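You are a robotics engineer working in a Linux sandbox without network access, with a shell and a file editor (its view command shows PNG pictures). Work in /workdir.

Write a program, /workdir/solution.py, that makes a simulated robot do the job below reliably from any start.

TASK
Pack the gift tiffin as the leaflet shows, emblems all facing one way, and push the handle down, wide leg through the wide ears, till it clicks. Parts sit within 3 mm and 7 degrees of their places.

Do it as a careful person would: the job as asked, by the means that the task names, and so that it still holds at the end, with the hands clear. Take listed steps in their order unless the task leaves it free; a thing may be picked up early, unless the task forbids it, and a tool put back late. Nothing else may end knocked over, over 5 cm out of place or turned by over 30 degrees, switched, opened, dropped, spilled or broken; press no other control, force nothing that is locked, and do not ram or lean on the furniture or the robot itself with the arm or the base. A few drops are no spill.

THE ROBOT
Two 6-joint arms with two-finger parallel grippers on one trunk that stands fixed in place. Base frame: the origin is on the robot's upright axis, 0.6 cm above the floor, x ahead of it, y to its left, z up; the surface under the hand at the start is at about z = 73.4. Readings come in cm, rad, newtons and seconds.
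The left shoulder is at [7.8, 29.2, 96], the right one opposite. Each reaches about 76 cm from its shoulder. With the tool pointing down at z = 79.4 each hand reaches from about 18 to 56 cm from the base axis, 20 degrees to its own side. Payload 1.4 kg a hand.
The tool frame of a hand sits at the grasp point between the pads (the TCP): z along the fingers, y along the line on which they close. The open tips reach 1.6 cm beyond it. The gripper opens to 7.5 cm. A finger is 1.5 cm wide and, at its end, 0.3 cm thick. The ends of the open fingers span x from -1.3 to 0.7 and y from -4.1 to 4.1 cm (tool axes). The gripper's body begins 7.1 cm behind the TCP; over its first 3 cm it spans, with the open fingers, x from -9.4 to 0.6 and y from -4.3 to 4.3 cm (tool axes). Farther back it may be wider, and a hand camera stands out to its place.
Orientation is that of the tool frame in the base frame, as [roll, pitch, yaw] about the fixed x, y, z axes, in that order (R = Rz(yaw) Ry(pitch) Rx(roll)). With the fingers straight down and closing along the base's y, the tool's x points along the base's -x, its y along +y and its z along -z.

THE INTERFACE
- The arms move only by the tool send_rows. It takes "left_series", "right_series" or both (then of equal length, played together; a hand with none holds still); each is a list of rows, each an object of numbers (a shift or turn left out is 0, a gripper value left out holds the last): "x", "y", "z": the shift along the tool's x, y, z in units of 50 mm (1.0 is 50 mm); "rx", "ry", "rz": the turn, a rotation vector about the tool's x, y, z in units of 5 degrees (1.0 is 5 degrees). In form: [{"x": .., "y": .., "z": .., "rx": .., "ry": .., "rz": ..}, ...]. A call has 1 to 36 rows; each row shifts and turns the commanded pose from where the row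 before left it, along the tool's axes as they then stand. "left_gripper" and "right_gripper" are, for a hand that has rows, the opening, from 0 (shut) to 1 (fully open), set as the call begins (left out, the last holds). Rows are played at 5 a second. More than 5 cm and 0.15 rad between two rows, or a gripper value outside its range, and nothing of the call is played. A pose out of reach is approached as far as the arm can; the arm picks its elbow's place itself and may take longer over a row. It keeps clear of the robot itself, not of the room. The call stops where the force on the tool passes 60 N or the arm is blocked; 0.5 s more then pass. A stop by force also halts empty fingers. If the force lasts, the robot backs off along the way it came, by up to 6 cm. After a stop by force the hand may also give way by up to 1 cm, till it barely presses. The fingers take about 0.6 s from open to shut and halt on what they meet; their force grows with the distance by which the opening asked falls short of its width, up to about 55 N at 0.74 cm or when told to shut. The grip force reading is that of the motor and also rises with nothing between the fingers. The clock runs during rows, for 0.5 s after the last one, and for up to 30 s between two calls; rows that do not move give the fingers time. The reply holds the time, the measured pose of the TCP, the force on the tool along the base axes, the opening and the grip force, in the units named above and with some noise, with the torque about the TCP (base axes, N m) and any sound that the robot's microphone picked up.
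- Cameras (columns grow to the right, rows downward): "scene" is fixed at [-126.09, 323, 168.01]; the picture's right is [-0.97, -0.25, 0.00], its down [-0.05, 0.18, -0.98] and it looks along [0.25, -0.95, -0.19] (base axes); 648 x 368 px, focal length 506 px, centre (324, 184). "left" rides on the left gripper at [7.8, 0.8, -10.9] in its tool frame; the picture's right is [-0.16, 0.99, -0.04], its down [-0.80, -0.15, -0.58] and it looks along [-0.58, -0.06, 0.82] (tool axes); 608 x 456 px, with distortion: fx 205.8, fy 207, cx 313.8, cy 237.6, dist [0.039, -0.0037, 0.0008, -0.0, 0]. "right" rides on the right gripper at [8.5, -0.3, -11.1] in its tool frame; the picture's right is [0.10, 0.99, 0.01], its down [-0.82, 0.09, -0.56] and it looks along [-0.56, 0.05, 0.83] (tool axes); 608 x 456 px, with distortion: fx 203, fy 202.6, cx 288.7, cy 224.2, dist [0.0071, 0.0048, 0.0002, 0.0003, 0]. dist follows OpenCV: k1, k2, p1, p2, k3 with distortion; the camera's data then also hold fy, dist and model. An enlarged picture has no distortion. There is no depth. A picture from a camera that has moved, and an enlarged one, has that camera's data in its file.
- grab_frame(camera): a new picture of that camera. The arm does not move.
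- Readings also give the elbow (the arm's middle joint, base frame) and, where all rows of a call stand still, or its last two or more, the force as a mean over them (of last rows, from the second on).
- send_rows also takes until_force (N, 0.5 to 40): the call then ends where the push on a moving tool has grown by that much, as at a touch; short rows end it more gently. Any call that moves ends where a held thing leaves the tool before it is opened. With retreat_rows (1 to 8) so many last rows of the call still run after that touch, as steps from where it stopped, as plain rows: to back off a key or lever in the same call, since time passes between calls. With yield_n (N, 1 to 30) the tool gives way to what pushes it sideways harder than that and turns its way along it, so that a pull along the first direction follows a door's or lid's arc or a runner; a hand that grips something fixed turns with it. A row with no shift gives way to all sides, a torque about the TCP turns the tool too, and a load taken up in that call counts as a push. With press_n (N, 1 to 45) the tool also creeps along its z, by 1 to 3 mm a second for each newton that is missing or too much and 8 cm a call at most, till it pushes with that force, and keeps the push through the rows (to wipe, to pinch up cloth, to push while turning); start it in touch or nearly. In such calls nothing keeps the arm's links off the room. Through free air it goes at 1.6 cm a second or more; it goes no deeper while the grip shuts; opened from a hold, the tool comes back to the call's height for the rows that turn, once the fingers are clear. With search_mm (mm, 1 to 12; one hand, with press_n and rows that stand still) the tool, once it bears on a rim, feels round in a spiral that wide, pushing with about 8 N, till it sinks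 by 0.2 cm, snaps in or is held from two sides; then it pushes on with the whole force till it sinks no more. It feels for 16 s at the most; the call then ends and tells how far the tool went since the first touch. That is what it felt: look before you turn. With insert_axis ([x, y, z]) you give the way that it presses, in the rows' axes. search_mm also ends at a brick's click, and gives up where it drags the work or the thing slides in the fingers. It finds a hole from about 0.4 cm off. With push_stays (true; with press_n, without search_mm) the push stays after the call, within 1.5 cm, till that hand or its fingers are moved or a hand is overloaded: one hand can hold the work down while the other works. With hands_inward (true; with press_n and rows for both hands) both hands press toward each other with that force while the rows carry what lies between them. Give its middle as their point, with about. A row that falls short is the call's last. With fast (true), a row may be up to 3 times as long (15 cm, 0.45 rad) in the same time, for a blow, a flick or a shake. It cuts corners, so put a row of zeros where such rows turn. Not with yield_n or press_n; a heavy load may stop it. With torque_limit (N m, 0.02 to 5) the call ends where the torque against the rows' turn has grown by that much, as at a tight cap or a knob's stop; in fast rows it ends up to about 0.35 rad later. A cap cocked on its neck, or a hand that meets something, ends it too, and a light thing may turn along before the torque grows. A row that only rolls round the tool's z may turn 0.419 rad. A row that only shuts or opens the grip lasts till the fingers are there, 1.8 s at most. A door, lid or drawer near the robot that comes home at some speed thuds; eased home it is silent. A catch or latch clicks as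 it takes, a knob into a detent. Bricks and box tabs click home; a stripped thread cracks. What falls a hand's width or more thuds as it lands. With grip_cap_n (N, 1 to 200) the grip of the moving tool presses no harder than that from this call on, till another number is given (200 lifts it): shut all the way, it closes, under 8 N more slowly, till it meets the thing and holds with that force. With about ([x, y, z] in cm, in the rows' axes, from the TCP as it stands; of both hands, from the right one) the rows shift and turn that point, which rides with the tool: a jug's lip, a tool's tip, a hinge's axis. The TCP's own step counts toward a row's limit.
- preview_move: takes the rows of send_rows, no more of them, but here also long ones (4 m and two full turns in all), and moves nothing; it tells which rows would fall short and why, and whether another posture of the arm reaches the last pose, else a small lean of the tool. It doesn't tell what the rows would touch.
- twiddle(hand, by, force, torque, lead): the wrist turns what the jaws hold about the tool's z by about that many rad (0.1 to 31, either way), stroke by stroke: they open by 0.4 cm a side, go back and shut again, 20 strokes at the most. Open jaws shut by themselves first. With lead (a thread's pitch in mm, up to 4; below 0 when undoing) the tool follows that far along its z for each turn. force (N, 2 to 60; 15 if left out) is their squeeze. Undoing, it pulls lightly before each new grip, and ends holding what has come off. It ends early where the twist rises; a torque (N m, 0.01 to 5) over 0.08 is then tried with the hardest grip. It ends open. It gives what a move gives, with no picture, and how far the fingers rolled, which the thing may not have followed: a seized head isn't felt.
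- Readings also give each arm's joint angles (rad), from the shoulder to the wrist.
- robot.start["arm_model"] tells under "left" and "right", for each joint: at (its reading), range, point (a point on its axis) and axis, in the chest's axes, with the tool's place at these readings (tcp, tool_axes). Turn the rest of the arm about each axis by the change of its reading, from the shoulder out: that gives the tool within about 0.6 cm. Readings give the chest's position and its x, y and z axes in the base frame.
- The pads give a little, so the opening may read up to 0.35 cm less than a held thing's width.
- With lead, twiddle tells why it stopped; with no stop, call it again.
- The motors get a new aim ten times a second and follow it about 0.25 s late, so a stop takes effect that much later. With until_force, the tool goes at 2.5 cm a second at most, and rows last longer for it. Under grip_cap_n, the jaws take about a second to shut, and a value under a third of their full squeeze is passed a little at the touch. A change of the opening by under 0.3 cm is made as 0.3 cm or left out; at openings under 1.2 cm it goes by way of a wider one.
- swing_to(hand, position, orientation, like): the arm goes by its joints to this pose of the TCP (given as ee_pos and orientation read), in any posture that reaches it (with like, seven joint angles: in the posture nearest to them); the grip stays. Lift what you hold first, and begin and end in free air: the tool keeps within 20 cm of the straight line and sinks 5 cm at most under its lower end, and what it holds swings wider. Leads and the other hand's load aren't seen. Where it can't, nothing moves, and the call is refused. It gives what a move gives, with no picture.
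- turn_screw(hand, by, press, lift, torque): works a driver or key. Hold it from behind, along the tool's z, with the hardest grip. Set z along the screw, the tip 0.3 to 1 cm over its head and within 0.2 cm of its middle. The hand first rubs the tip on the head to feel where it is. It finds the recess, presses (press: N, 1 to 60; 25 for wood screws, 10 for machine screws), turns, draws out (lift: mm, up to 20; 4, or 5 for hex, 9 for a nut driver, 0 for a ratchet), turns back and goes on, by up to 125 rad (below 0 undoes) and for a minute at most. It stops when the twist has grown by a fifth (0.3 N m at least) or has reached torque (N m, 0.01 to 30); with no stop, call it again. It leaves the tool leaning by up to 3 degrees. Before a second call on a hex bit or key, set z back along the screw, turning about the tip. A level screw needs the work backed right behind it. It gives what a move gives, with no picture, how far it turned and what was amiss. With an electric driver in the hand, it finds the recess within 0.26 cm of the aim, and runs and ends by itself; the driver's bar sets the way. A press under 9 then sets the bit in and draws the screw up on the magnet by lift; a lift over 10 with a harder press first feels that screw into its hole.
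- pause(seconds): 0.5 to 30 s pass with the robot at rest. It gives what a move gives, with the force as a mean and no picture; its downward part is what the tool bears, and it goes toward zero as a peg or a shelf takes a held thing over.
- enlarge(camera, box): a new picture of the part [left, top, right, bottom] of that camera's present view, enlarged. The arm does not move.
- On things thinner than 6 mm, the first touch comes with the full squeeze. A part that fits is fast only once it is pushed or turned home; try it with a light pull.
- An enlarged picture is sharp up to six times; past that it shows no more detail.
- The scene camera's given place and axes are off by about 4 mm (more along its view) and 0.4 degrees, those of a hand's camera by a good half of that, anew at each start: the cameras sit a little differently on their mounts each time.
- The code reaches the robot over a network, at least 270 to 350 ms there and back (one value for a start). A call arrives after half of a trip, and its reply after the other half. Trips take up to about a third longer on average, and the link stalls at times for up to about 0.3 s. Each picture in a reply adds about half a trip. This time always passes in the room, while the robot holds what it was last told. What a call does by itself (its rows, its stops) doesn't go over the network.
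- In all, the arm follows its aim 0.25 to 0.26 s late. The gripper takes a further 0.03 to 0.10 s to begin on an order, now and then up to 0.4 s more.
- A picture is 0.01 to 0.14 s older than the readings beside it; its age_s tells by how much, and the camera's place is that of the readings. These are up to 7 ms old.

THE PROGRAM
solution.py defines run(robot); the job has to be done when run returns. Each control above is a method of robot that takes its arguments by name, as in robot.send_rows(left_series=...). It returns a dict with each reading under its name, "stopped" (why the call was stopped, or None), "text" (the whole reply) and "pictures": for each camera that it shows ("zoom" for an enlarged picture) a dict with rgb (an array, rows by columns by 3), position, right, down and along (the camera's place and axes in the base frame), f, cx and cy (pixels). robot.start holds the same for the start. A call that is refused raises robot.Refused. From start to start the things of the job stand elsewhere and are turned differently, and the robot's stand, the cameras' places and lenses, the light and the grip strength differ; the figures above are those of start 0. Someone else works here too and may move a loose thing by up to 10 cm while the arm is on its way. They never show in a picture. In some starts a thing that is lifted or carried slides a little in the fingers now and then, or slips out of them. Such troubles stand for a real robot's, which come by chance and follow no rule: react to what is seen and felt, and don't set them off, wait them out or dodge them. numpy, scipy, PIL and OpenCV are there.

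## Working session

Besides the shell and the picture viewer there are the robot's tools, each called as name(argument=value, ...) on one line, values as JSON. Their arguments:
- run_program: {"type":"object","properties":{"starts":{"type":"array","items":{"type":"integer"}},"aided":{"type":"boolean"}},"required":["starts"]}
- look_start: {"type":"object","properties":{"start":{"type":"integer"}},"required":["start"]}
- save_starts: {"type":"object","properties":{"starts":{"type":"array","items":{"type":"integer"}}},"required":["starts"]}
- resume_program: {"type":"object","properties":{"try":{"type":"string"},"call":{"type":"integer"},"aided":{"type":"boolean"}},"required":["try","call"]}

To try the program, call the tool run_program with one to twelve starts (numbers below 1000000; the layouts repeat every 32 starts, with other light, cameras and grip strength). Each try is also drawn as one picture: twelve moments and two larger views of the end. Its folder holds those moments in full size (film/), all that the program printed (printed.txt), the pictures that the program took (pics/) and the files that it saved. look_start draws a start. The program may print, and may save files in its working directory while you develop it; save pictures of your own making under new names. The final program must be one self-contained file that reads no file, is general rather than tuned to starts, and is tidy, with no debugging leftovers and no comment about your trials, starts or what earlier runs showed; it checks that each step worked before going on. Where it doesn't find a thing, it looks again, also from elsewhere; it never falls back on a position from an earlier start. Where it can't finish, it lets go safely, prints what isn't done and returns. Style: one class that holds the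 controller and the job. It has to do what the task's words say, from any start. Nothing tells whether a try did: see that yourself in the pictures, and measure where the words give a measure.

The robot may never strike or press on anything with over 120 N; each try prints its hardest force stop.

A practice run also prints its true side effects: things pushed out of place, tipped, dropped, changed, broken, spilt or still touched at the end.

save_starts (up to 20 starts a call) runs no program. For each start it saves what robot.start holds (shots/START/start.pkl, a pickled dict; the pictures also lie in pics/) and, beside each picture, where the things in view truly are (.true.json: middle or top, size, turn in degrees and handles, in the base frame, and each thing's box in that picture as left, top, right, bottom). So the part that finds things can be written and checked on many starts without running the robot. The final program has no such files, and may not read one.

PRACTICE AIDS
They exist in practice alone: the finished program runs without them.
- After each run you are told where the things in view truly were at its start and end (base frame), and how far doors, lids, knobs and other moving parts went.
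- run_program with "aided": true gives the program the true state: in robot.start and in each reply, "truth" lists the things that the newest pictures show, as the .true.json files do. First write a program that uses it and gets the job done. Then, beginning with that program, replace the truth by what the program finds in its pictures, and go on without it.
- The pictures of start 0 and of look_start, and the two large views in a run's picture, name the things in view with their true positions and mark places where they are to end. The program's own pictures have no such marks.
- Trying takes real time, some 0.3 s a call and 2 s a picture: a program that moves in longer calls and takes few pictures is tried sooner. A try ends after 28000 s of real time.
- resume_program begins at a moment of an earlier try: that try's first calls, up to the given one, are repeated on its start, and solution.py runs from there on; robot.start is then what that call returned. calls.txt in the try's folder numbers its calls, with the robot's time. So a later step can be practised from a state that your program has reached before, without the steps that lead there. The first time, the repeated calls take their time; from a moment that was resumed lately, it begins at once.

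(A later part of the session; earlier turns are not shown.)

```bash
cd /workdir && wc -l src/*.py && cat build.sh && sed -n 1,420p src/g_job.py
```

```text
  110 src/a_geometry.py
   75 src/b_arms.py
   38 src/c_shapes.py
   83 src/d_parts.py
  246 src/e_vision.py
   80 src/f_room.py
 1165 src/g_job.py
 1797 total
#!/bin/sh
# build.sh [dev [state.pkl]]
cd /workdir
cat src/*.py > solution.py
[ "$1" = dev ] && cat dev/harness.py >> solution.py
[ -n "$2" ] && python3 - "$2" <<'P' >> solution.py
import sys,zlib,base64
print("RESUME = %d, %r"%(int(sys.argv[1][-8:-4]),base64.b64encode(zlib.compress(open(sys.argv[1],'rb').read()))))
P
python3 -c "import ast;ast.parse(open('solution.py').read())"; wc solution.py
# ---------------------------------------------------------------- The job

# What may be wrong at first: log of the parts' size, the table's height, and for each arm its
# joint zeros, the joints' sag for each cm of overhang, its base and its camera's seat.
ARM_DOUBT = [0.015, 0.02, 0.015, 0.05, 0.05, 0.05, 1e-6, 3e-4, 2e-4, 1e-4, 1e-4, 1e-4,
             1.0, 1.0, 1.0, 0.05, 0.05, 0.05, 0.005, 0.005, 0.005]
MODEL_DOUBT = np.array([0.03, 1.2] + 2 * ARM_DOUBT)
LEAST_WIDTH = {"tin": 0.12, "tub": 4.6, "lid": 1.4, "handle": 1.3}
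CAMERA_WANDER = np.array([0.05, 0.05, 0.07, 0.002, 0.002, 0.002])


class TiffinPacker:
    """Drives both arms through the job. A step that goes wrong raises RuntimeError."""

    def __init__(self, robot):
        self.robot, self.reading = robot, robot.start
        self.model = np.zeros(len(MODEL_DOUBT))
        self.spots, self.sightings, self.misfit = [], [], 0.0
        self.things = [Record(name=name, shape=shape, tint=np.array(tint), tints=[], level=level, pose=None,
                              spot=None, lost=True, lead=0.0, corrections=0, catch_side=0, packed=False,
                              rest=STAND_FLOOR if shape is HANDLE else 0.0)
                       for name, shape, tint, level in STEPS]
        self.surveyed = False
        self.stand = None
        self.footing = []
        self.site = None
        self.drift = np.zeros(6)
        self.nudge_way, self.nudge_slack = np.zeros(3), 0.04
        self.clicked = False
        self.setbacks = 0
        self.arms = []
        for index, name in enumerate(SHOULDERS):
            joints, lens = self.read_joints(name), robot.start["pictures"][name]
            camera = inv(self.read_tool(name)) @ camera_of(lens)
            self.arms.append(Record(
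                name=name, wanted=joints, command=joints, lead=np.zeros(6), lens=make_view(lens),
                given_camera=camera, camera=camera, table_colour=None, opening=FULL_OPENING,
                load=None, hold=None, loose=False, origin=None, plan=None, tries=0, way_out=None,
                parked=False, columns=2 + 21 * index + np.arange(21)))
        self.busy = self.arms[0]

    # ------------------------------------------------------------ Calibration

    @property
    def scale(self):
        return np.exp(self.model[0])

    @property
    def table(self):
        return 74.0 + self.model[1]

    @property
    def packed(self):
        return [thing for thing in self.things if thing.packed]

    @property
    def missing(self):
        return [thing.name for thing in self.things if thing.lost]

    @property
    def base(self):
        """The top tin of the stack."""
        return next((thing for thing in self.packed[::-1] if thing.shape.kind == "tin"), None)

    def read_tool(self, name):
        rotation = Rotation.from_euler("xyz", self.reading[name + "_orientation"]).as_rotvec()
        return from_vector([*self.reading[name + "_ee_pos"], *rotation])

    def read_joints(self, name):
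        return solve_joints(name, self.read_tool(name))[0]

    def true_frames(self, arm, joints):
        zeros, sag, base, _ = np.split(self.model[arm.columns], [6, 12, 15])
        joints = joints + zeros + sag * overhangs(arm.name, joints)
        return shift(*base) @ np.array(joint_frames(arm.name, joints))

    def joints_for(self, arm, tool):
        """The joint readings at which the tool truly has this pose, and their slack."""
        zeros, sag, base, _ = np.split(self.model[arm.columns], [6, 12, 15])
        tool = shift(*-base) @ tool
        offsets = zeros + sag * overhangs(arm.name, solve_joints(arm.name, tool, zeros)[0])
        return solve_joints(arm.name, tool, offsets)

    def tool(self, arm):
        return self.true_frames(arm, self.read_joints(arm.name))[-1]

    def aim(self, arm):
        return self.true_frames(arm, arm.wanted)[-1]

    def camera_seat(self, arm):
        return from_vector(self.model[arm.columns[15:]]) @ arm.camera

    def sightings_by(self, arm):
        return sum(sighting.arm is arm for sighting in self.sightings)

    def linearised(self, sighting):
        """Where a sighting puts its part, the slopes by the model, and the arm's and fit's noise."""
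        frames = self.true_frames(sighting.arm, sighting.joints)
        camera = frames[-1] @ self.camera_seat(sighting.arm)
        pose = camera @ stretched(sighting.pose, self.scale)
        swings = motion_slopes(frames, pose[:3, 3])
        joints = np.transpose([swings[k][:, 3 + axis] for k, (_, axis) in enumerate(LINKS)])
        sag = joints * overhangs(sighting.arm.name, sighting.joints)
        ray = np.r_[(pose - camera)[:3, 3], 0, 0, 0]
        wander = motion_slopes([camera], pose[:3, 3])[0] * CAMERA_WANDER
        axes = np.kron(np.eye(2), pose[:3, :3])
        noise = axes @ sighting.covariance @ axes.T + np.outer(ray, ray) * 0.003**2
        return pose, np.c_[ray, joints, sag, np.eye(6, 3), swings[-1]], wander @ wander.T, noise

    def adjust(self):
        """One least-squares step on the model and the spots where parts stood; gives the misfit."""
        count = len(self.model)
        terms = [(np.arange(count), np.eye(count), self.model, np.diag(MODEL_DOUBT**2))]
        for index, spot in enumerate(self.spots):
            spot.columns = count + 6 * index + np.arange(6)
            if spot.rest is not None:
                height = spot.rest * self.scale
                miss = [spot.pose[2, 3] - self.table - height, -spot.pose[1, 2], spot.pose[0, 2]]
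                slopes = np.c_[[-height, 0, 0], [-1, 0, 0], np.eye(3)]
                terms.append(([0, 1, *spot.columns[2:5]], slopes, miss, np.diag(spot.play)**2))
        for sighting in self.sightings:
            spot = self.spots[sighting.spot]
            pose, slopes, wander, noise = self.linearised(sighting)
            miss = difference(pose, spot.pose)
            spot.latest = displaced(spot.pose, wander @ np.linalg.solve(wander + noise, miss))
            terms.append(([0, *sighting.arm.columns, *spot.columns], np.c_[slopes, -np.eye(6)],
                          miss, wander + noise))
        step, misfit = least_squares(terms, count + 6 * len(self.spots))
        self.model = self.model + step[:count]
        for spot in self.spots:
            spot.pose = displaced(spot.pose, step[spot.columns])
        return misfit

    def record(self, view, thing, fit):
        """Adds a sighting at the part's last spot or else at a new one; False if neither fits."""
        loose = thing.shape.kind == "handle"
        fresh = Record(pose=view.camera @ stretched(fit.pose, self.scale), rest=thing.rest,
                       play=[0.15, 0.04, 0.04] if loose else [0.04, 0.003, 0.003])
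        covariance = inv(fit.information + np.diag([1] * 5 + [100])) + np.diag([0] * 3 + [0.004**2] * 3)
        for spot in [len(self.spots)] if thing.spot is None else [thing.spot, len(self.spots)]:
            before = copy.deepcopy((self.model, self.spots))
            if spot == len(self.spots):
                self.spots.append(fresh)
            self.sightings.append(Record(arm=view.arm, joints=view.joints, spot=spot, pose=fit.pose,
                                         covariance=covariance))
            misfit = [self.adjust() for _ in range(3)][-1]
            if misfit < self.misfit + 40:
                self.misfit, thing.spot, thing.lost = misfit, spot, False
                thing.tints += fit.tints
                for other in self.things:
                    if other.spot is not None:
                        other.pose = self.spots[other.spot].latest
                for other in self.packed:
                    if other is not self.base:
                        rise = (other.rest - self.base.rest) * self.scale
                        other.spot, other.pose = None, shift(z=rise) @ self.base.pose
                if thing.rest in (0, STAND_FLOOR):
                    self.footing.append(spot)
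                if thing.rest == STAND_FLOOR:
                    self.stand = spot
                view.camera = self.true_frames(view.arm, view.joints)[-1] @ self.camera_seat(view.arm)
                return True
            self.model, self.spots = before
            self.sightings.pop()
        return False

    # ------------------------------------------------------------ Seeing

    def solids_of(self, thing, pose):
        return [apply(pose, corners * self.scale) for corners in thing.shape.solids]

    def in_view(self, view, pose):
        """A part's pose in the camera's frame, as if the part had its nominal size."""
        return stretched(inv(view.camera) @ pose, 1 / self.scale)

    def picture(self, arm, solids=None, margin=1.0):
        """A new view from a hand: all that it sees, or enlarged round the given solids."""
        size = np.array(arm.lens.clear.shape[::-1])
        low, high = 0 * size, size
        if solids is not None:
            points = apply(inv(self.tool(arm) @ self.camera_seat(arm)), np.vstack(solids))
            low = project(arm.lens, points - [margin, margin, 0]).min(axis=0).clip(0, size - 80)
            high = project(arm.lens, points + [margin, margin, 0]).max(axis=0).clip(low + 80, size)
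        reply = self.robot.enlarge(camera=arm.name, box=[int(edge) for edge in (*low, *high)])
        view = make_view(reply["pictures"]["zoom"])
        tool = camera_of(reply["pictures"]["zoom"]) @ inv(arm.given_camera)
        view.arm, view.joints = arm, solve_joints(arm.name, tool)[0]
        view.camera = self.true_frames(arm, view.joints)[-1] @ self.camera_seat(arm)
        return view

    def seat_camera(self, arm):
        """Finds the camera's true place on its hand by the fingertips, and the table's colour."""
        view = self.picture(arm, [apply(self.tool(arm), tip) for tip in FINGERTIPS.solids])
        fit = fit_shape(view, FINGERTIPS, [inv(arm.given_camera)], 1.0, 0.001, -1.1)
        error = (arm.given_camera @ fit.pose)[:3, 3]
        if fit.support > 0.6 and norm(error) < 1.3:
            arm.camera = shift(*-error) @ arm.given_camera
        lens = self.uncovered(Record(**vars(arm.lens), arm=arm))
        pixels = project(lens, apply(inv(view.camera), block(range(35, 58), range(-15, 30), [self.table])))
        arm.table_colour = np.median(pixels_at(lens.rgb, pixels[pixels_at(lens.clear, pixels) > 0]), axis=0)

    def near_wall(self, view):
        """The pixels in which the top tin's wall stands before what is in the tin."""
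        pose, height = inv(view.camera) @ self.base.pose, self.base.shape.height
        mouth = apply(pose, lathe([(4.42, height), (4.42, height + 1)]) * self.scale)
        return area_of(view, self.solids_of(self.base, pose)[:1], 0.1) & (1 - area_of(view, [mouth], -0.1))

    def uncovered(self, view, thing=None, pose=None):
        """The view without what the fingers cover, and what covers a part at the given pose."""
        to_camera = inv(self.camera_seat(view.arm))
        covered = area_of(view, [apply(to_camera, piece) for piece in gripper_solids(self.width(view.arm))], 0.2)
        stacked = thing and self.is_over_stack(pose)
        if stacked and thing.shape is TUB:
            covered |= self.near_wall(view)
        for other in self.things if thing else []:
            if other is thing or other.lost or other.packed and stacked:
                continue
            mine, theirs = inv(view.camera) @ pose, inv(view.camera) @ other.pose
            nearer = norm(apply(theirs, other.shape.middle)) < norm(apply(mine, thing.shape.middle))
            if nearer or other is view.arm.load:
                area = area_of(view, self.solids_of(other, theirs), 0.15)
                inside = other.shape is TUB and self.is_over_stack(other.pose)
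                covered |= area & (1 - self.near_wall(view)) if inside else area
        view = Record(**{**vars(view), "clear": view.clear & (1 - covered)})
        if thing:
            beam = apply(inv(view.camera), AROUND_BEAM)
            view.unsure = area_of(view, [beam[beam[:, 2] > 1]], 0)
        return view

    def sunk_depth(self, thing, pose):
        """How much of a part's foot is hidden in the stack or in the handle's stand."""
        if thing.rest == STAND_FLOOR:
            return STAND_TOP - STAND_FLOOR + 0.2
        if thing.shape is TUB or thing.rest == 0 or not self.is_over_stack(pose):
            return -1.0
        if thing.packed:
            return 0.8
        return self.base.shape.height - (pose - self.base.pose)[2, 3] / self.scale + (-0.3 if thing.shape is LID else 0.3)

    def nearest_paint(self, shape, tints):
        paints = np.array([thing.tint for thing in self.things if thing.shape is shape])
        return paints[norm(paints - np.median(tints, axis=0), axis=1).argmin()]

    def may_be(self, thing, tints):
        """Whether tints are those of a part; before it has first been seen, of any of its shape."""
        if not tints:
            return False
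        own = thing.tint if self.surveyed else self.nearest_paint(thing.shape, thing.tints or tints)
        return (self.nearest_paint(thing.shape, tints) == own).all() and likeness(tints[0], own) > 0.15

    def overlay(self, view, thing, pose, spreads=SPREADS[-1:], doubt=0.01):
        """Draws a part's outline onto the edges right beside it, with no search."""
        return snap_outline(self.uncovered(view, thing, pose), thing.shape, self.in_view(view, pose),
                            self.sunk_depth(thing, pose), [doubt] * 3, spreads)

    def match(self, view, thing, guesses, reach, lean, rough=False):
        """Fits a part near the guessed poses; None unless its outline and its paint are there."""
        view = self.uncovered(view, thing, guesses[0])
        poses = self.in_view(view, guesses)
        if apply(poses[0], thing.shape.middle)[0, 2] < 6:
            return None
        known = thing.shape.turns is None or self.is_over_stack(guesses[0]) and not thing.lost
        fit = fit_shape(view, thing.shape, poses, reach, lean, self.sunk_depth(thing, guesses[0]),
                        () if rough else (0,) if known else (0, np.pi))
        if fit.shown * fit.support < 0.28 or fit.support < (0.5 if rough else 0.7 if thing.lost else 0.6):
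            return None
        paint = paint_of(view, thing.shape, fit.pose)
        tints = [] if paint is None or fit.shown < 0.6 else [tint_of(paint, view.arm.table_colour)]
        if (thing.lost or reach > 3) and not self.may_be(thing, tints):
            return None
        if not known and not rough:
            agrees = thing.lead and fit.pose[:3, 0] @ self.in_view(view, thing.pose)[:3, 0]
            earlier = np.sign(agrees) * (abs(agrees) > 0.9) * min(thing.lead, 10 if thing.lost else 20)
            lead = fit.merit - fit.rival.merit + earlier
            thing.lead, fit = abs(lead), fit if lead >= 0 else fit.rival
        return Record(**vars(fit), tints=tints)

    def measure(self, view, thing, guess=None, reach=1.5):
        """Measures a standing part in a view; False if it is not there."""
        unsure = self.sightings_by(view.arm) < 3
        lean = 0.06 if unsure or thing.rest in (None, STAND_FLOOR) else 0.015
        reach = max(reach, 4.5 * (unsure and not thing.lost))
        guesses = [thing.pose if guess is None else guess]
        if thing.rest is None and thing.shape.kind in ("tin", "lid"):
            guesses += list(levelled(guesses[0]) @ COCKED)
        fits = [self.match(view, thing, [guess], reach, lean) for guess in guesses]
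        fit = max(filter(None, fits), key=lambda fit: fit.support + 0.04 * (fit is fits[0]), default=None)
        return fit is not None and self.record(view, thing, fit)

    def refit_handle(self, view, tool):
        """Fits the held handle, which may have shifted, swung and rolled about its bar."""
        arm, bar = view.arm, shift(z=BAR * self.scale)
        view, slips = self.uncovered(view), np.zeros((24, 4))
        for share, grain in ((1, 0.25), (0.25, 0.16), (0.08, 0.1)):
            slips = slips[:, None] + np.random.uniform(-share, share, (24, 400, 4)) * [1.3, 1.3, 20, 28]
            x, z, swing, roll = np.moveaxis(slips, -1, 0)
            poses = tool @ shift(x, 0, z) @ swung(arm.hold @ bar @ turn(X, roll * DEG) @ inv(bar), swing)
            scores = outline_scores(view, HANDLE, self.in_view(view, poses), grain)
            best = np.argsort(-scores.max(axis=1))
            best = best, scores[best].argmax(axis=1)
            slips, poses = slips[best], poses[best]
        return max((self.overlay(view, arm.load, pose, SPREADS[1:], 0.05) for pose in poses[:4]),
                   key=lambda fit: fit.merit)

    def measure_load(self, view):
        """Measures how the load sits in the fingers.

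        It may be where it was, a little beside it, or have slipped farther; a greater change counts
        only if it fits the picture clearly better.
        """
        arm, thing, camera = view.arm, view.arm.load, self.camera_seat(view.arm)
        tool = view.camera @ inv(camera)
        fits = [self.overlay(view, thing, tool @ arm.hold)]
        fits[0].pose = self.in_view(view, tool @ arm.hold)
        enough = 0.55 if fits[0].support > 0.6 else 0.3
        if fits[0].shown > enough and self.sunk_depth(thing, tool @ arm.hold) < 1:
            fits.append(self.overlay(view, thing, tool @ arm.hold, SPREADS))
            for swings in ([0], [0, 7, -7, 14, -14], [0, 22, -22, 30, -30, 40, -40]):
                fit = (self.refit_handle(view, tool) if thing.shape is HANDLE
                       else self.match(view, thing, tool @ swung(arm.hold, swings), 1.5, 0.08))
                fits += [fit] if fit else []
                if max(fit.support for fit in fits) > 0.8:
                    break
        caution = 0.035 if thing.shape is TUB else 0.01
        trust = [fit.support - caution * index - 0.02 * norm((fit.pose - fits[0].pose)[:3, 3])
                 for index, fit in enumerate(fits)]
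        fit = fits[np.argmax(trust)]
        arm.loose = max(trust) < 0.53 and fit.shown > 0.15
        if arm.loose:
            raise RuntimeError(f"the {thing.name} is not as it was in the fingers")
        arm.hold = camera @ stretched(fit.pose, self.scale)
        thing.pose = tool @ arm.hold

    def measure_base(self, arm):
        self.measure(self.picture(arm, self.solids_of(self.base, self.base.pose)), self.base, reach=0.8)

    def measure_tub(self, view, tub):
        """Measures a tub in the top tin, where the ray to its lid meets the height it must have."""
        seat, height = self.seat_of(tub), TUB.ring[1] * self.scale
        fit = self.match(view, tub, [seat], 2.0, 0.03)
        if fit is None:
            return False
        top = apply(view.camera @ stretched(fit.pose, self.scale), [0, 0, height])[0]
        ray, excess = top - view.camera[:3, 3], top[2] - seat[2, 3] - height
        tub.pose = shift(*top - ray * excess / ray[2]) @ shift(z=-height)
        return abs(excess) < 1.2

    def look(self, arm, *things, reach=1.5):
        """Measures the load and the given parts in one picture; a part that should show and doesn't is lost."""
        shown = [*things, arm.load] if arm.load else things
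        view = self.picture(arm, [solid for thing in shown for solid in self.solids_of(thing, thing.pose)], reach)
        if arm.load:
            self.measure_load(view)
        for thing in things:
            if not self.measure(view, thing, reach=reach) and self.overlay(view, thing, thing.pose).shown > 0.4:
                thing.lost = True
                raise RuntimeError(f"the {thing.name} is not where it was")
        return view

    def candidates(self, view, thing):
        """Places on the table at which a view shows the part's round edge, or the handle's wood."""
        radius, height = thing.shape.ring
        xs, ys = np.mgrid[8:84:0.2, -58:92:0.2]
        seen = apply(inv(view.camera), np.dstack([xs, ys, 0 * xs + self.table + (thing.rest + height) * self.scale]))
        pixels = np.float32(project(view, seen))
        clear = pixels_at(self.uncovered(view).clear, pixels) * (norm(seen, axis=2) < 68)
        if radius:
            image = cv2.remap(view.image, pixels, None, cv2.INTER_LINEAR)
            scores = ring_scores(image, clear, radius * self.scale / 0.2)
        else:
            wood = likeness(tint_of(cv2.blur(view.rgb, (3, 3)), view.arm.table_colour), thing.tint)
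            wood = pixels_at(wood, pixels) * clear
            scores = cv2.GaussianBlur(wood, (0, 0), 4) - cv2.GaussianBlur(wood, (0, 0), 12)
            scores = 3 * cv2.GaussianBlur(scores.clip(0)**2, (0, 0), 9)**0.5
        for other in self.things:
            if not other.lost and other.rest == thing.rest:
                scores[np.hypot(xs - other.pose[0, 3], ys - other.pose[1, 3]) < 5] = 0
        for _ in range(6):
            best = np.unravel_index(scores.argmax(), scores.shape)
            if scores[best] > 0.3:
                yield shift(xs[best], ys[best], self.table + thing.rest * self.scale)
            scores[np.hypot(xs - xs[best], ys - ys[best]) < 4] = 0

    def spot_in(self, view, thing):
        """Tries the likely places of a lost part in a wide view, then enlarged; True if found."""
        view.camera = self.true_frames(view.arm, view.joints)[-1] @ self.camera_seat(view.arm)
        if not thing.packed:
            thing.rest = STAND_FLOOR if thing.shape is HANDLE else 0.0
        yaws = np.arange(0, 180, 15 if thing.shape is HANDLE else 180) * DEG
        fits = [self.match(view, thing, place @ turn(Z, yaws), 3.0, 0.04, rough=True)
                for place in self.candidates(view, thing)]
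        for fit in sorted(filter(None, fits), key=lambda fit: -fit.support)[:3]:
            guess = view.camera @ stretched(fit.pose, self.scale)
            taken = any(norm((other.pose - guess)[:2, 3]) < 4.5 for other in self.things
                        if not other.lost and other.rest == thing.rest)
            if not taken and self.measure(self.picture(view.arm, self.solids_of(thing, guess), 1.5), thing, guess):
                return True
        return False

    def search(self, arm):
        """Looks for all lost parts from where the hand is; tubs first, as they fix the table's height."""
        view, missed = self.picture(arm), []
        for thing in sorted(self.things, key=lambda thing: thing.shape is not TUB):
            ready = thing.shape is TUB or self.sightings_by(arm)
            vain = not self.surveyed and any(shape is thing.shape for shape in missed)
            if thing.lost and ready and not vain and not self.spot_in(view, thing):
                missed.append(thing.shape)

    def tell_apart(self):
        """Gives the parts of each shape the names that suit their paints best, and notes the paints."""
        for shape in (TUB, FLAT_TIN):
            alike = [thing for thing in self.things if thing.shape is shape]
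            order = min(itertools.permutations(map(copy.copy, alike)), key=lambda order: norm(
                [np.median(seen.tints, axis=0) - thing.tint for seen, thing in zip(order, alike)]))
            for seen, thing in zip(order, alike):
                thing.pose, thing.spot, thing.lead, thing.tints = seen.pose, seen.spot, seen.lead, seen.tints
        self.things[1].tints = self.things[2].tints = self.things[1].tints + self.things[2].tints
        for thing in self.things:
            thing.tint = np.median(thing.tints, axis=0)
        self.surveyed = True
```

```bash
cd /workdir && sed -n 420,800p src/g_job.py
```

```text
        self.surveyed = True

    def review(self, arm):
        """Calibrates an arm by known parts in plain view: one without a twin, then the outermost."""
        lens = self.uncovered(Record(**vars(arm.lens), arm=arm))
        to_camera = inv(self.tool(arm) @ self.camera_seat(arm))

        def is_plain(thing):
            corners = self.solids_of(thing, to_camera @ thing.pose)[0]
            return pixels_at(lens.clear, project(lens, corners)).all() and norm(corners[0]) < 60

        def is_single(thing):
            return (self.nearest_paint(thing.shape, thing.tints) != BROWN).any()

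        def is_seen(thing, reach):
            view = self.picture(arm, self.solids_of(thing, thing.pose), reach + 1)
            return self.measure(view, thing, reach=reach)

        plain = [thing for thing in self.things[:-1] if not thing.lost and is_plain(thing)]
        plain.sort(key=lambda thing: norm((to_camera @ thing.pose)[:3, 3]))
        if any(is_single(thing) and is_seen(thing, 8) for thing in plain):
            plain.sort(key=lambda thing: (to_camera @ thing.pose)[0, 3])
            for thing in plain[:1] + plain[1:][-1:]:
                is_seen(thing, 3.5)

    def face(self, point, slant):
        """Brings a hand's camera close to a point; gives the arm."""
        plan = self.plan_view(point, slant)
        self.travel(plan.arm, plan.tool, opening=FULL_OPENING)
        return plan.arm

    def inspect(self, thing):
        """Looks for a part on the stack, from above; if it is not there, it counts as lost."""
        top = apply(self.seat_of(thing), [0, 0, thing.shape.height * self.scale])[0]
        top[2] = max(top[2], self.base.pose[2, 3] + self.base.shape.height * self.scale)
        if thing.shape is TUB:
            view = self.look(self.face(top, 10 * DEG), self.base)
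            thing.lost = not self.measure_tub(view, thing)
        else:
            view = self.picture(self.face(top, 35 * DEG), self.solids_of(thing, self.seat_of(thing)), 3)
            thing.rest = None
            thing.lost = not self.measure(view, thing, self.seat_of(thing), 3)

    def survey(self):
        """Finds every lost part, from one lookout after another; the first round calibrates too."""
        for index, (hand, *angles) in enumerate(LOOKOUTS):
            arm = self.arms[hand == "right"]
            calibrating = not self.surveyed and (index < 6 or self.sightings_by(arm) < 4)
            if calibrating or self.missing:
                self.travel(arm, self.perch(arm, *np.radians(angles)), opening=FULL_OPENING)
            if calibrating:
                self.review(arm)
            if self.missing:
                self.search(arm)
        if self.missing:
            raise RuntimeError("not found: " + ", ".join(self.missing))
        if not self.surveyed:
            self.tell_apart()

    # ------------------------------------------------------------ Moving

    def send(self, arm, joints, rest=2, opening=None, **options):
        """Plays joint angles as rows, then stands still for a few rows."""
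        joints = np.vstack([arm.command, *joints])
        rows = rows_along(joint_frames(arm.name, joints)[-1]) if len(joints) > 1 else []
        rows += [{"x": 0.0}] * rest
        arm.command, arm.parked = joints[-1], False
        if opening is not None:
            arm.opening = opening
            options[arm.name + "_gripper"] = float(np.clip(opening / FULL_OPENING, 0, 1))
        for first in range(0, len(rows), 36):
            self.reading = self.robot.send_rows(**{arm.name + "_series": rows[first:first + 36]}, **options)
            if arm.load:
                arm.load.pose = self.tool(arm) @ arm.hold
            self.clicked |= bool(re.search("heard:.*(snap|click)", self.reading["text"]))
            if self.reading["stopped"] or "out of reach" in self.reading["text"]:
                arm.wanted = arm.command = self.read_joints(arm.name)
                arm.lead = np.zeros(6)
                raise RuntimeError(f"the {arm.name} hand stopped: {self.reading['stopped'] or 'out of reach'}")

    def follow(self, arm, poses, **options):
        joints, slack = self.joints_for(arm, poses)
        if slack.min() < -0.03:
            raise RuntimeError(f"a pose is out of the {arm.name} hand's reach")
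        arm.wanted = joints[-1]
        self.send(arm, (joints + arm.lead).clip(JOINT_LOW + 0.005, JOINT_HIGH - 0.005), **options)

    def miss(self, arm, goal):
        """How far the load, or else the fingertips, are from where the goal would put them."""
        point = arm.hold if arm.load else shift(z=TIP)
        return difference(goal @ point, self.tool(arm) @ point)

    def step(self, arm, goal, gain=(0.6, 0.6, 0.6, 0, 0, 0), **options):
        """A short straight move that also makes up a share of what the last one missed by."""
        point = arm.hold if arm.load else shift(z=TIP)
        beyond = displaced(goal @ point, self.miss(arm, self.aim(arm)) * gain) @ inv(point)
        lead = arm.lead + self.joints_for(arm, beyond)[0] - self.joints_for(arm, goal)[0]
        arm.lead = lead / max(1, (abs(lead) / [0.04, 0.06, 0.06, 0.12, 0.1, 0.1]).max())
        self.follow(arm, straight(arm.name, self.aim(arm), goal, pace=0.35), **options)

    def settle(self, arm, goal, within, tries=6, twist=0.03):
        """Steps to a goal until the soft joints have brought the hand there, within cm and twist."""
        miss = np.zeros(6)
        for attempt in range(tries):
            miss, before = self.miss(arm, goal), miss
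            crooked = norm(miss[3:]) > twist and attempt < tries - 3
            if attempt and norm(miss[:3] * [1, 1, 0.5]) < within and not crooked:
                return
            overshot = attempt > 1 and miss[:3] @ unit(before[:3]) < -0.12
            self.step(arm, goal, [0.35 if overshot else 0.75] * 3 + [0.9 * crooked] * 3, rest=3)
            if self.push_on(arm) > 16:
                raise RuntimeError(f"the {arm.name} hand bears on something")

    def lower(self, arm, goal, heights, limit=np.inf, gain=0.6):
        """Steps to heights above a goal, or until the push on the hand has grown by a limit."""
        pushes = []
        for height in heights:
            self.step(arm, shift(z=height) @ goal, (gain, gain, 0.6, 0, 0, 0))
            pushes.append(self.push_on(arm))
            if pushes[-1] > np.clip(pushes[0], 2, 6) + limit:
                return

    def creep(self, arm, offset):
        """Shifts the hand in steps so small that it does not overshoot."""
        start = self.aim(arm)
        for share in np.linspace(0, 1, int(norm(offset) / 0.1) + 2)[1:]:
            self.step(arm, shift(*share * offset) @ start, [0.3] * 3 + [0] * 3)
        for _ in range(8):
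            if self.miss(arm, self.aim(arm))[:3] @ unit(offset) > 0.04:
                self.step(arm, self.aim(arm))

    def room(self, without=(), posts=(), floor=0.0):
        """What a hand has to keep clear of, apart from the given parts."""
        posts = [*posts, *[(*base[:2], 6.5, 102.0) for base in SHOULDERS.values()]]
        for thing in self.things:
            if thing.pose is not None and not any(thing is other for other in without):
                posts += self.posts_of(thing.shape, thing.pose)
        if self.stand is not None:
            blocks = apply(levelled(self.spots[self.stand].pose), block([-5, 0, 5], [0], [0]))
            posts += [(x, y, 4.8, self.table + STAND_TOP * self.scale) for x, y, _ in blocks]
        near = [[6, -60], [6, 60], [30, -50], [30, 45]]
        fence = ConvexHull(near + [self.spots[spot].pose[:2, 3] for spot in self.footing]).equations
        return Record(posts=posts, fence=fence, table=self.table, floor=self.table + floor)

    def posts_of(self, shape, pose):
        tops = [(apply(pose, np.array([x, 0, top]) * self.scale)[0], radius) for x, radius, top in shape.posts]
        return [(x, y, radius * self.scale, z) for (x, y, z), radius in tops]

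    def route(self, arm, goal):
        """The shortest clear way to a goal by two corners, one near either end."""
        room = self.room([arm.load], floor=3.5)
        balls = hand_balls(FULL_OPENING if arm.load is None else self.width(arm), arm.camera)
        if arm.load:
            holds = swung(arm.hold, [0, 40, -40] if arm.loose else [0])
            points = np.vstack(apply(shift(z=2 * arm.loose) @ holds, arm.load.shape.points[::11] * self.scale))
            balls = np.r_[balls, np.c_[points, np.zeros(len(points))]]
        ends = np.array([self.aim(arm), goal])
        gaps, slack = clearance(room, balls, ends), min(self.joints_for(arm, ends)[1].min(), 0.05)

        def is_clear(start, end, margin):
            poses = straight(arm.name, start, end)
            away = norm(poses[:, None, :3, 3] - ends[:, :3, 3], axis=2)
            wanted = (gaps - 0.3 + 0.15 * away).min(axis=1).clip(None, margin)
            return (self.joints_for(arm, poses)[1].min() > slack - 0.01
                    and (clearance(room, balls, poses) > wanted).all())

        def corners(end, sidesteps, margin):
            steps = np.transpose(grid([8, 0, -5, -12, -24], sidesteps, [0, 2, 4, 8, 13, 19, 25]))
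            steps = apply(turn(Z, bearing(SHOULDERS[arm.name], end[:3, 3])), steps)
            return [corner for corner in shift(*steps.T) @ end if is_clear(end, corner, margin)]

        def length(way):
            sides = norm(np.diff(np.array(way)[:, :3, 3], axis=0), axis=1)
            return sides.sum() + 2 * (sides > 0.1).sum()

        for sidesteps, margin in (([0], 2.0), ([0, 7, -7, 16, -16], 2.0), ([0, 4, -4, 11, -11], 1.0)):
            ways = itertools.product(ends[:1], *[corners(end, sidesteps, margin) for end in ends], [goal])
            for way in sorted(ways, key=length)[:1500]:
                if is_clear(*way[1:3], margin):
                    return np.concatenate([straight(arm.name, *pair) for pair in zip(way, way[1:])])
        raise RuntimeError(f"the {arm.name} hand finds no clear way")

    def perch(self, arm, heading, tilt, roll=0.0):
        """A pose high over the table and near the shoulder."""
        pose = turn(Z, heading) @ shift(28 + 12 * tilt, 0, 3 + 6 * tilt) @ pointing(0, tilt)
        joints = solve_joints(arm.name, shift(*SHOULDERS[arm.name]) @ pose)[0]
        return self.true_frames(arm, joints + [0, 0, 0, 0, 0, roll])[-1]

    def park(self, arm):
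        if not arm.parked:
            arm.way_out = None
            self.follow(arm, self.route(arm, self.perch(arm, PARKING[arm.name], 8 * DEG)), rest=0)
            arm.parked = True

    def travel(self, arm, goal, **options):
        self.park(self.arms[arm is self.arms[0]])
        self.busy, arm.way_out = arm, None
        self.follow(arm, self.route(arm, goal), rest=3, **options)
        arm.way_out = goal

    def withdraw(self, arm):
        if arm.way_out is not None:
            self.step(arm, arm.way_out, 0)
            arm.way_out = None

    def width(self, arm):
        return self.reading[arm.name + "_gripper_width"]

    def push_on(self, arm):
        return self.reading[arm.name + "_ft_force"][2]

    # ------------------------------------------------------------ Planning

    def effort(self, arm, tools, room, opening, rises=(0, CARRY)):
        """How awkward each tool pose is, there and lifted; over BLOCKED if it cannot be taken."""
        poses = shift(z=np.reshape(rises, (-1,) + (1,) * (tools.ndim - 2))) @ tools
        joints, slack = self.joints_for(arm, poses)
        slack = slack.min(axis=0)
        gap = np.zeros(slack.shape)
        balls = hand_balls(opening, arm.camera)
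        gap[slack > 0.04] = clearance(room, balls, poses[:, slack > 0.04]).min(axis=0)
        cost = 0.1 / slack.clip(0.01) + 1.5 / gap.clip(0.1, 3) + 0.25 * (joints[0, ..., 4:]**2).sum(axis=-1)
        return np.where(gap > 0.5, cost, BLOCKED + 20 - 10 * gap - 100 * slack.clip(None, 0.04))

    def variety(self, size):
        """Costs that grow with the setbacks, so that what keeps failing is tried in other ways."""
        return np.random.default_rng(self.setbacks).random(size) * np.clip(2 * self.setbacks - 2, 0, 8)

    def easiest(self, tools, costs, room, opening, rises):
        """The arm and the tool pose of least effort; the poses are given for each arm or for both."""
        tools = np.broadcast_to(tools, (2, *np.shape(tools)[-3:]))
        costs = costs + np.array([self.effort(arm, poses, room, opening, rises) + (arm is not self.busy)
                                  for arm, poses in zip(self.arms, tools)])
        costs += self.variety(costs.shape)
        side, way = np.unravel_index(costs.argmin(), costs.shape)
        return Record(cost=costs.min(), arm=self.arms[side], way=way, tool=tools[side, way])

    def grips(self, thing, final):
        """Grasps, their costs and the opening for a part; fewer if it is to go into a tin."""
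        depth, opening, tilts = {"tin": (2.2, 3.4, [-10, 0, 10, 20, 32, 44, 54]),
                                 "tub": (1.5, FULL_OPENING, [0, 10, 20, 30, 38, 45, 51, 57]),
                                 "lid": (1.15, 4.2, [0, 10, 20, 30, 38, 45, 51]),
                                 "handle": (1.3, 4.5, [40, 50, 60, 70])}[thing.shape.kind]
        if final and thing.shape is TUB:
            depth, tilts = (0.65, [14]) if thing is self.things[1] else (1.15, [12, 20, 28])
        return *grasps_of(thing.shape, self.scale, depth, tilts), opening

    def efforts(self, thing, pose, room, final, rises=(0, CARRY)):
        """The effort of holding a part at a pose, as [arm, way to hold it, turn about it]."""
        grasps, costs, opening = self.grips(thing, final)
        return np.array([self.effort(arm, pose @ grasps, room, opening, rises) + costs[:, None] / 2
                         for arm in self.arms])

    def plan(self, thing, goal, rooms, final, start=None):
        """The best arm and grasp to take a part to a goal, with the rooms at either end."""
        start = thing.pose if start is None else start
        rises = (0, 7, 13.5) if thing.shape is HANDLE else (0, 10 if thing is self.things[1] and final else CARRY)
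        costs = (self.efforts(thing, start, rooms[0], final)
                 + self.efforts(thing, goal, rooms[1], final, rises).min(axis=2, keepdims=True))
        costs += self.variety(costs.shape)
        side, *way = np.unravel_index(costs.argmin(), costs.shape)
        grasps, _, opening = self.grips(thing, final)
        return Record(cost=costs.min(), arm=self.arms[side], grasp=grasps[tuple(way)], opening=opening, goal=goal, final=final)

    def free_places(self, thing, middle, count):
        """Places on the table among the parts, with room round them and near a wanted middle."""
        points = np.transpose(grid(np.arange(26, 60, 1.0), np.arange(-35, 65, 1.0)))
        edge = ConvexHull([self.spots[spot].pose[:2, 3] for spot in self.footing]).equations
        points = points[(points @ edge[:, :2].T + edge[:, 2]).max(axis=1) < 0]
        posts = np.array(self.room([thing]).posts)
        gaps = (norm(points[:, None] - posts[:, :2], axis=2) - posts[:, 2]).min(axis=1)
        gaps -= abs(thing.shape.points[:, 0]).max() * self.scale
        costs = np.where(gaps > 1, norm(points - middle, axis=1) + 25 / gaps.clip(1, 6), np.inf)
        for _ in range(count):
            if np.isfinite(costs.min()):
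                best = points[costs.argmin()]
                costs[norm(points - best, axis=1) < 3.5] = np.inf
                yield shift(*best, self.table)

    def plan_stopover(self, thing, goal, rooms):
        """A move to a free place from which the part can be taken anew, to go on to its goal."""
        if thing.shape is HANDLE:
            raise RuntimeError("no hand can bring the handle to the tiffin")
        options = []
        yaws = np.arange(0, 360, 360 if thing.shape.turns is None else 45) * DEG
        middle = np.array([38, np.clip(thing.pose[1, 3], -15, 25)])
        for place in self.free_places(thing, middle, 20):
            for pose in place @ turn(Z, yaws):
                option = self.plan(thing, pose, (rooms[0], rooms[0]), False)
                if option.cost < BLOCKED:
                    option.cost += self.plan(thing, goal, rooms, True, pose).cost
                options += [option] if option.cost < BLOCKED else []
            if len(options) >= 8:
                break
        if not options:
            raise RuntimeError(f"no hand can bring the {thing.name} to its place")
        return min(options, key=lambda option: option.cost)

    def plan_press(self, thing, pose, room):
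        """The best arm and tool pose to push the lid or the handle down, with the wrist above it."""
        if thing.shape is HANDLE:
            height, headings, rolls = BAR * self.scale - 0.9, [0, 180], np.arange(-15, 16, 3)
        else:
            height, headings, rolls = LID.height * self.scale, np.arange(0, 360, 15), [0]
        heading, tilt, roll = np.radians(grid(headings, np.arange(10, 29, 3), rolls))
        tools = (levelled(pose) @ shift(z=height) @ turn(X, roll) @ pointing(heading, tilt)
                 @ shift(-0.4 * (thing.shape is LID), 0, -TIP))
        levers = np.array([overhangs(hand, solve_joints(hand, tools)[0]) for hand in SHOULDERS])
        return self.easiest(tools, (levers[..., 3:]**2).sum(axis=-1) / 2, room, 4.6, (-1, 3.5))

    def plan_view(self, point, slant):
        """The best arm and tool pose to see a point past the fingers, that far from straight down."""
        heading, tilt, distance = grid(np.arange(-90, 91, 30) * DEG, np.arange(-15, 45, 5) * DEG, [17, 20, 23, 26])
        sight = np.outer(distance, [-np.sin(17 * DEG), 0, np.cos(17 * DEG)])
        tools = [shift(*point) @ pointing(bearing(SHOULDERS[arm.name], point) + heading, tilt)
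                 @ shift(*-(arm.camera[:3, 3] + sight).T) for arm in self.arms]
        costs = ((tilt + 17 * DEG - slant) / (8 * DEG))**2
        return self.easiest(tools, costs, self.room(), FULL_OPENING, (0, -1))

    def site_cost(self, site):
        """How awkward the whole job is with the deep tin standing at a site."""
        total, base, posts = 0.0, site, self.posts_of(DEEP_TIN, site)
        for index, thing in enumerate(self.things[1:], 2):
            seat = base @ shift(z=thing.level * self.scale)
            rooms = self.room(self.things[:index], posts), self.room(self.things[:index])
            cost = self.plan(thing, seat, rooms, True).cost
            if thing.shape is HANDLE:
                cost += self.plan_press(thing, seat, rooms[1]).cost
            elif cost > 12:
                cost = min(cost, 8 + self.efforts(thing, thing.pose, rooms[0], False).min()
                           + self.efforts(thing, seat, rooms[1], True).min())
            total += min(cost, BLOCKED)
            posts = posts + self.posts_of(thing.shape, seat)
            base = seat if thing.shape.kind == "tin" else base
        return total

    def choose_site(self):
        """Where and how turned the deep tin is best set, for both arms and for the handle."""
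        deep, handle = self.things[0], self.things[-1]
        options = [(self.site_cost(levelled(deep.pose)), levelled(deep.pose))]
        empty, full = self.room(self.things), self.room([deep])
        rise = shift(z=sum(thing.level for thing in self.things if thing.shape.turns is not None) * self.scale)
        for place in self.free_places(deep, np.array([34, 0]), 12):
            yaws = [bearing(base, place[:3, 3]) + angle * DEG for base in SHOULDERS.values()
                    for angle in (90, -90, 60, -60, 120, -120)]
            for site in place @ turn(Z, yaws):
                if self.plan(handle, rise @ site, (empty, empty), True).cost < BLOCKED:
                    move = min(self.plan(deep, site, (full, full), True).cost, 15)
                    options.append((self.site_cost(site) + move, site))
        return min(options, key=lambda option: option[0])[1]

    # ------------------------------------------------------------ Handling

    def seat_of(self, thing):
        """Where a part belongs: on the top tin, but nearer to the line of the tins below."""
        return displaced(levelled(self.base.pose), -self.drift) @ shift(z=thing.level * self.scale)

    def is_over_stack(self, pose):
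        return self.base is not None and norm((pose - self.base.pose)[:2, 3]) < 4

    def is_seated(self, thing):
        """Whether a part sits centred, fully down and, if it has ears, in line with the top tin."""
        miss = difference(thing.pose, self.seat_of(thing))
        twist = 0.0 if thing.shape.turns is None else abs(miss[5])
        if thing.shape is TUB:
            return norm(miss[:2]) < min((0.19 if thing is self.things[1] else 0.15) + 0.02 * thing.corrections, 0.28)
        if thing.shape is HANDLE:
            return norm(miss[:2]) < 1.2 and miss[2] < 0.7 and twist < 12 * DEG
        level = lean_of(thing.pose) < (4.6 if thing.shape is LID else 2.6) * DEG
        return norm(miss[:2]) < 1.5 and miss[2] < 0.7 and level and twist < 2.5 * DEG

    def bring(self, thing, goal):
        """Moves a part to its goal, or to a stopover from which it can be taken better."""
        stack = self.packed if self.is_over_stack(thing.pose) else []
        rooms = self.room([thing, *stack]), self.room([thing, *self.packed])
        plan = self.plan(thing, goal, rooms, True)
        if plan.cost > BLOCKED:
            plan = self.plan_stopover(thing, goal, rooms)
        self.pick(thing, plan, rooms[0])
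        self.deliver(plan.arm)
```

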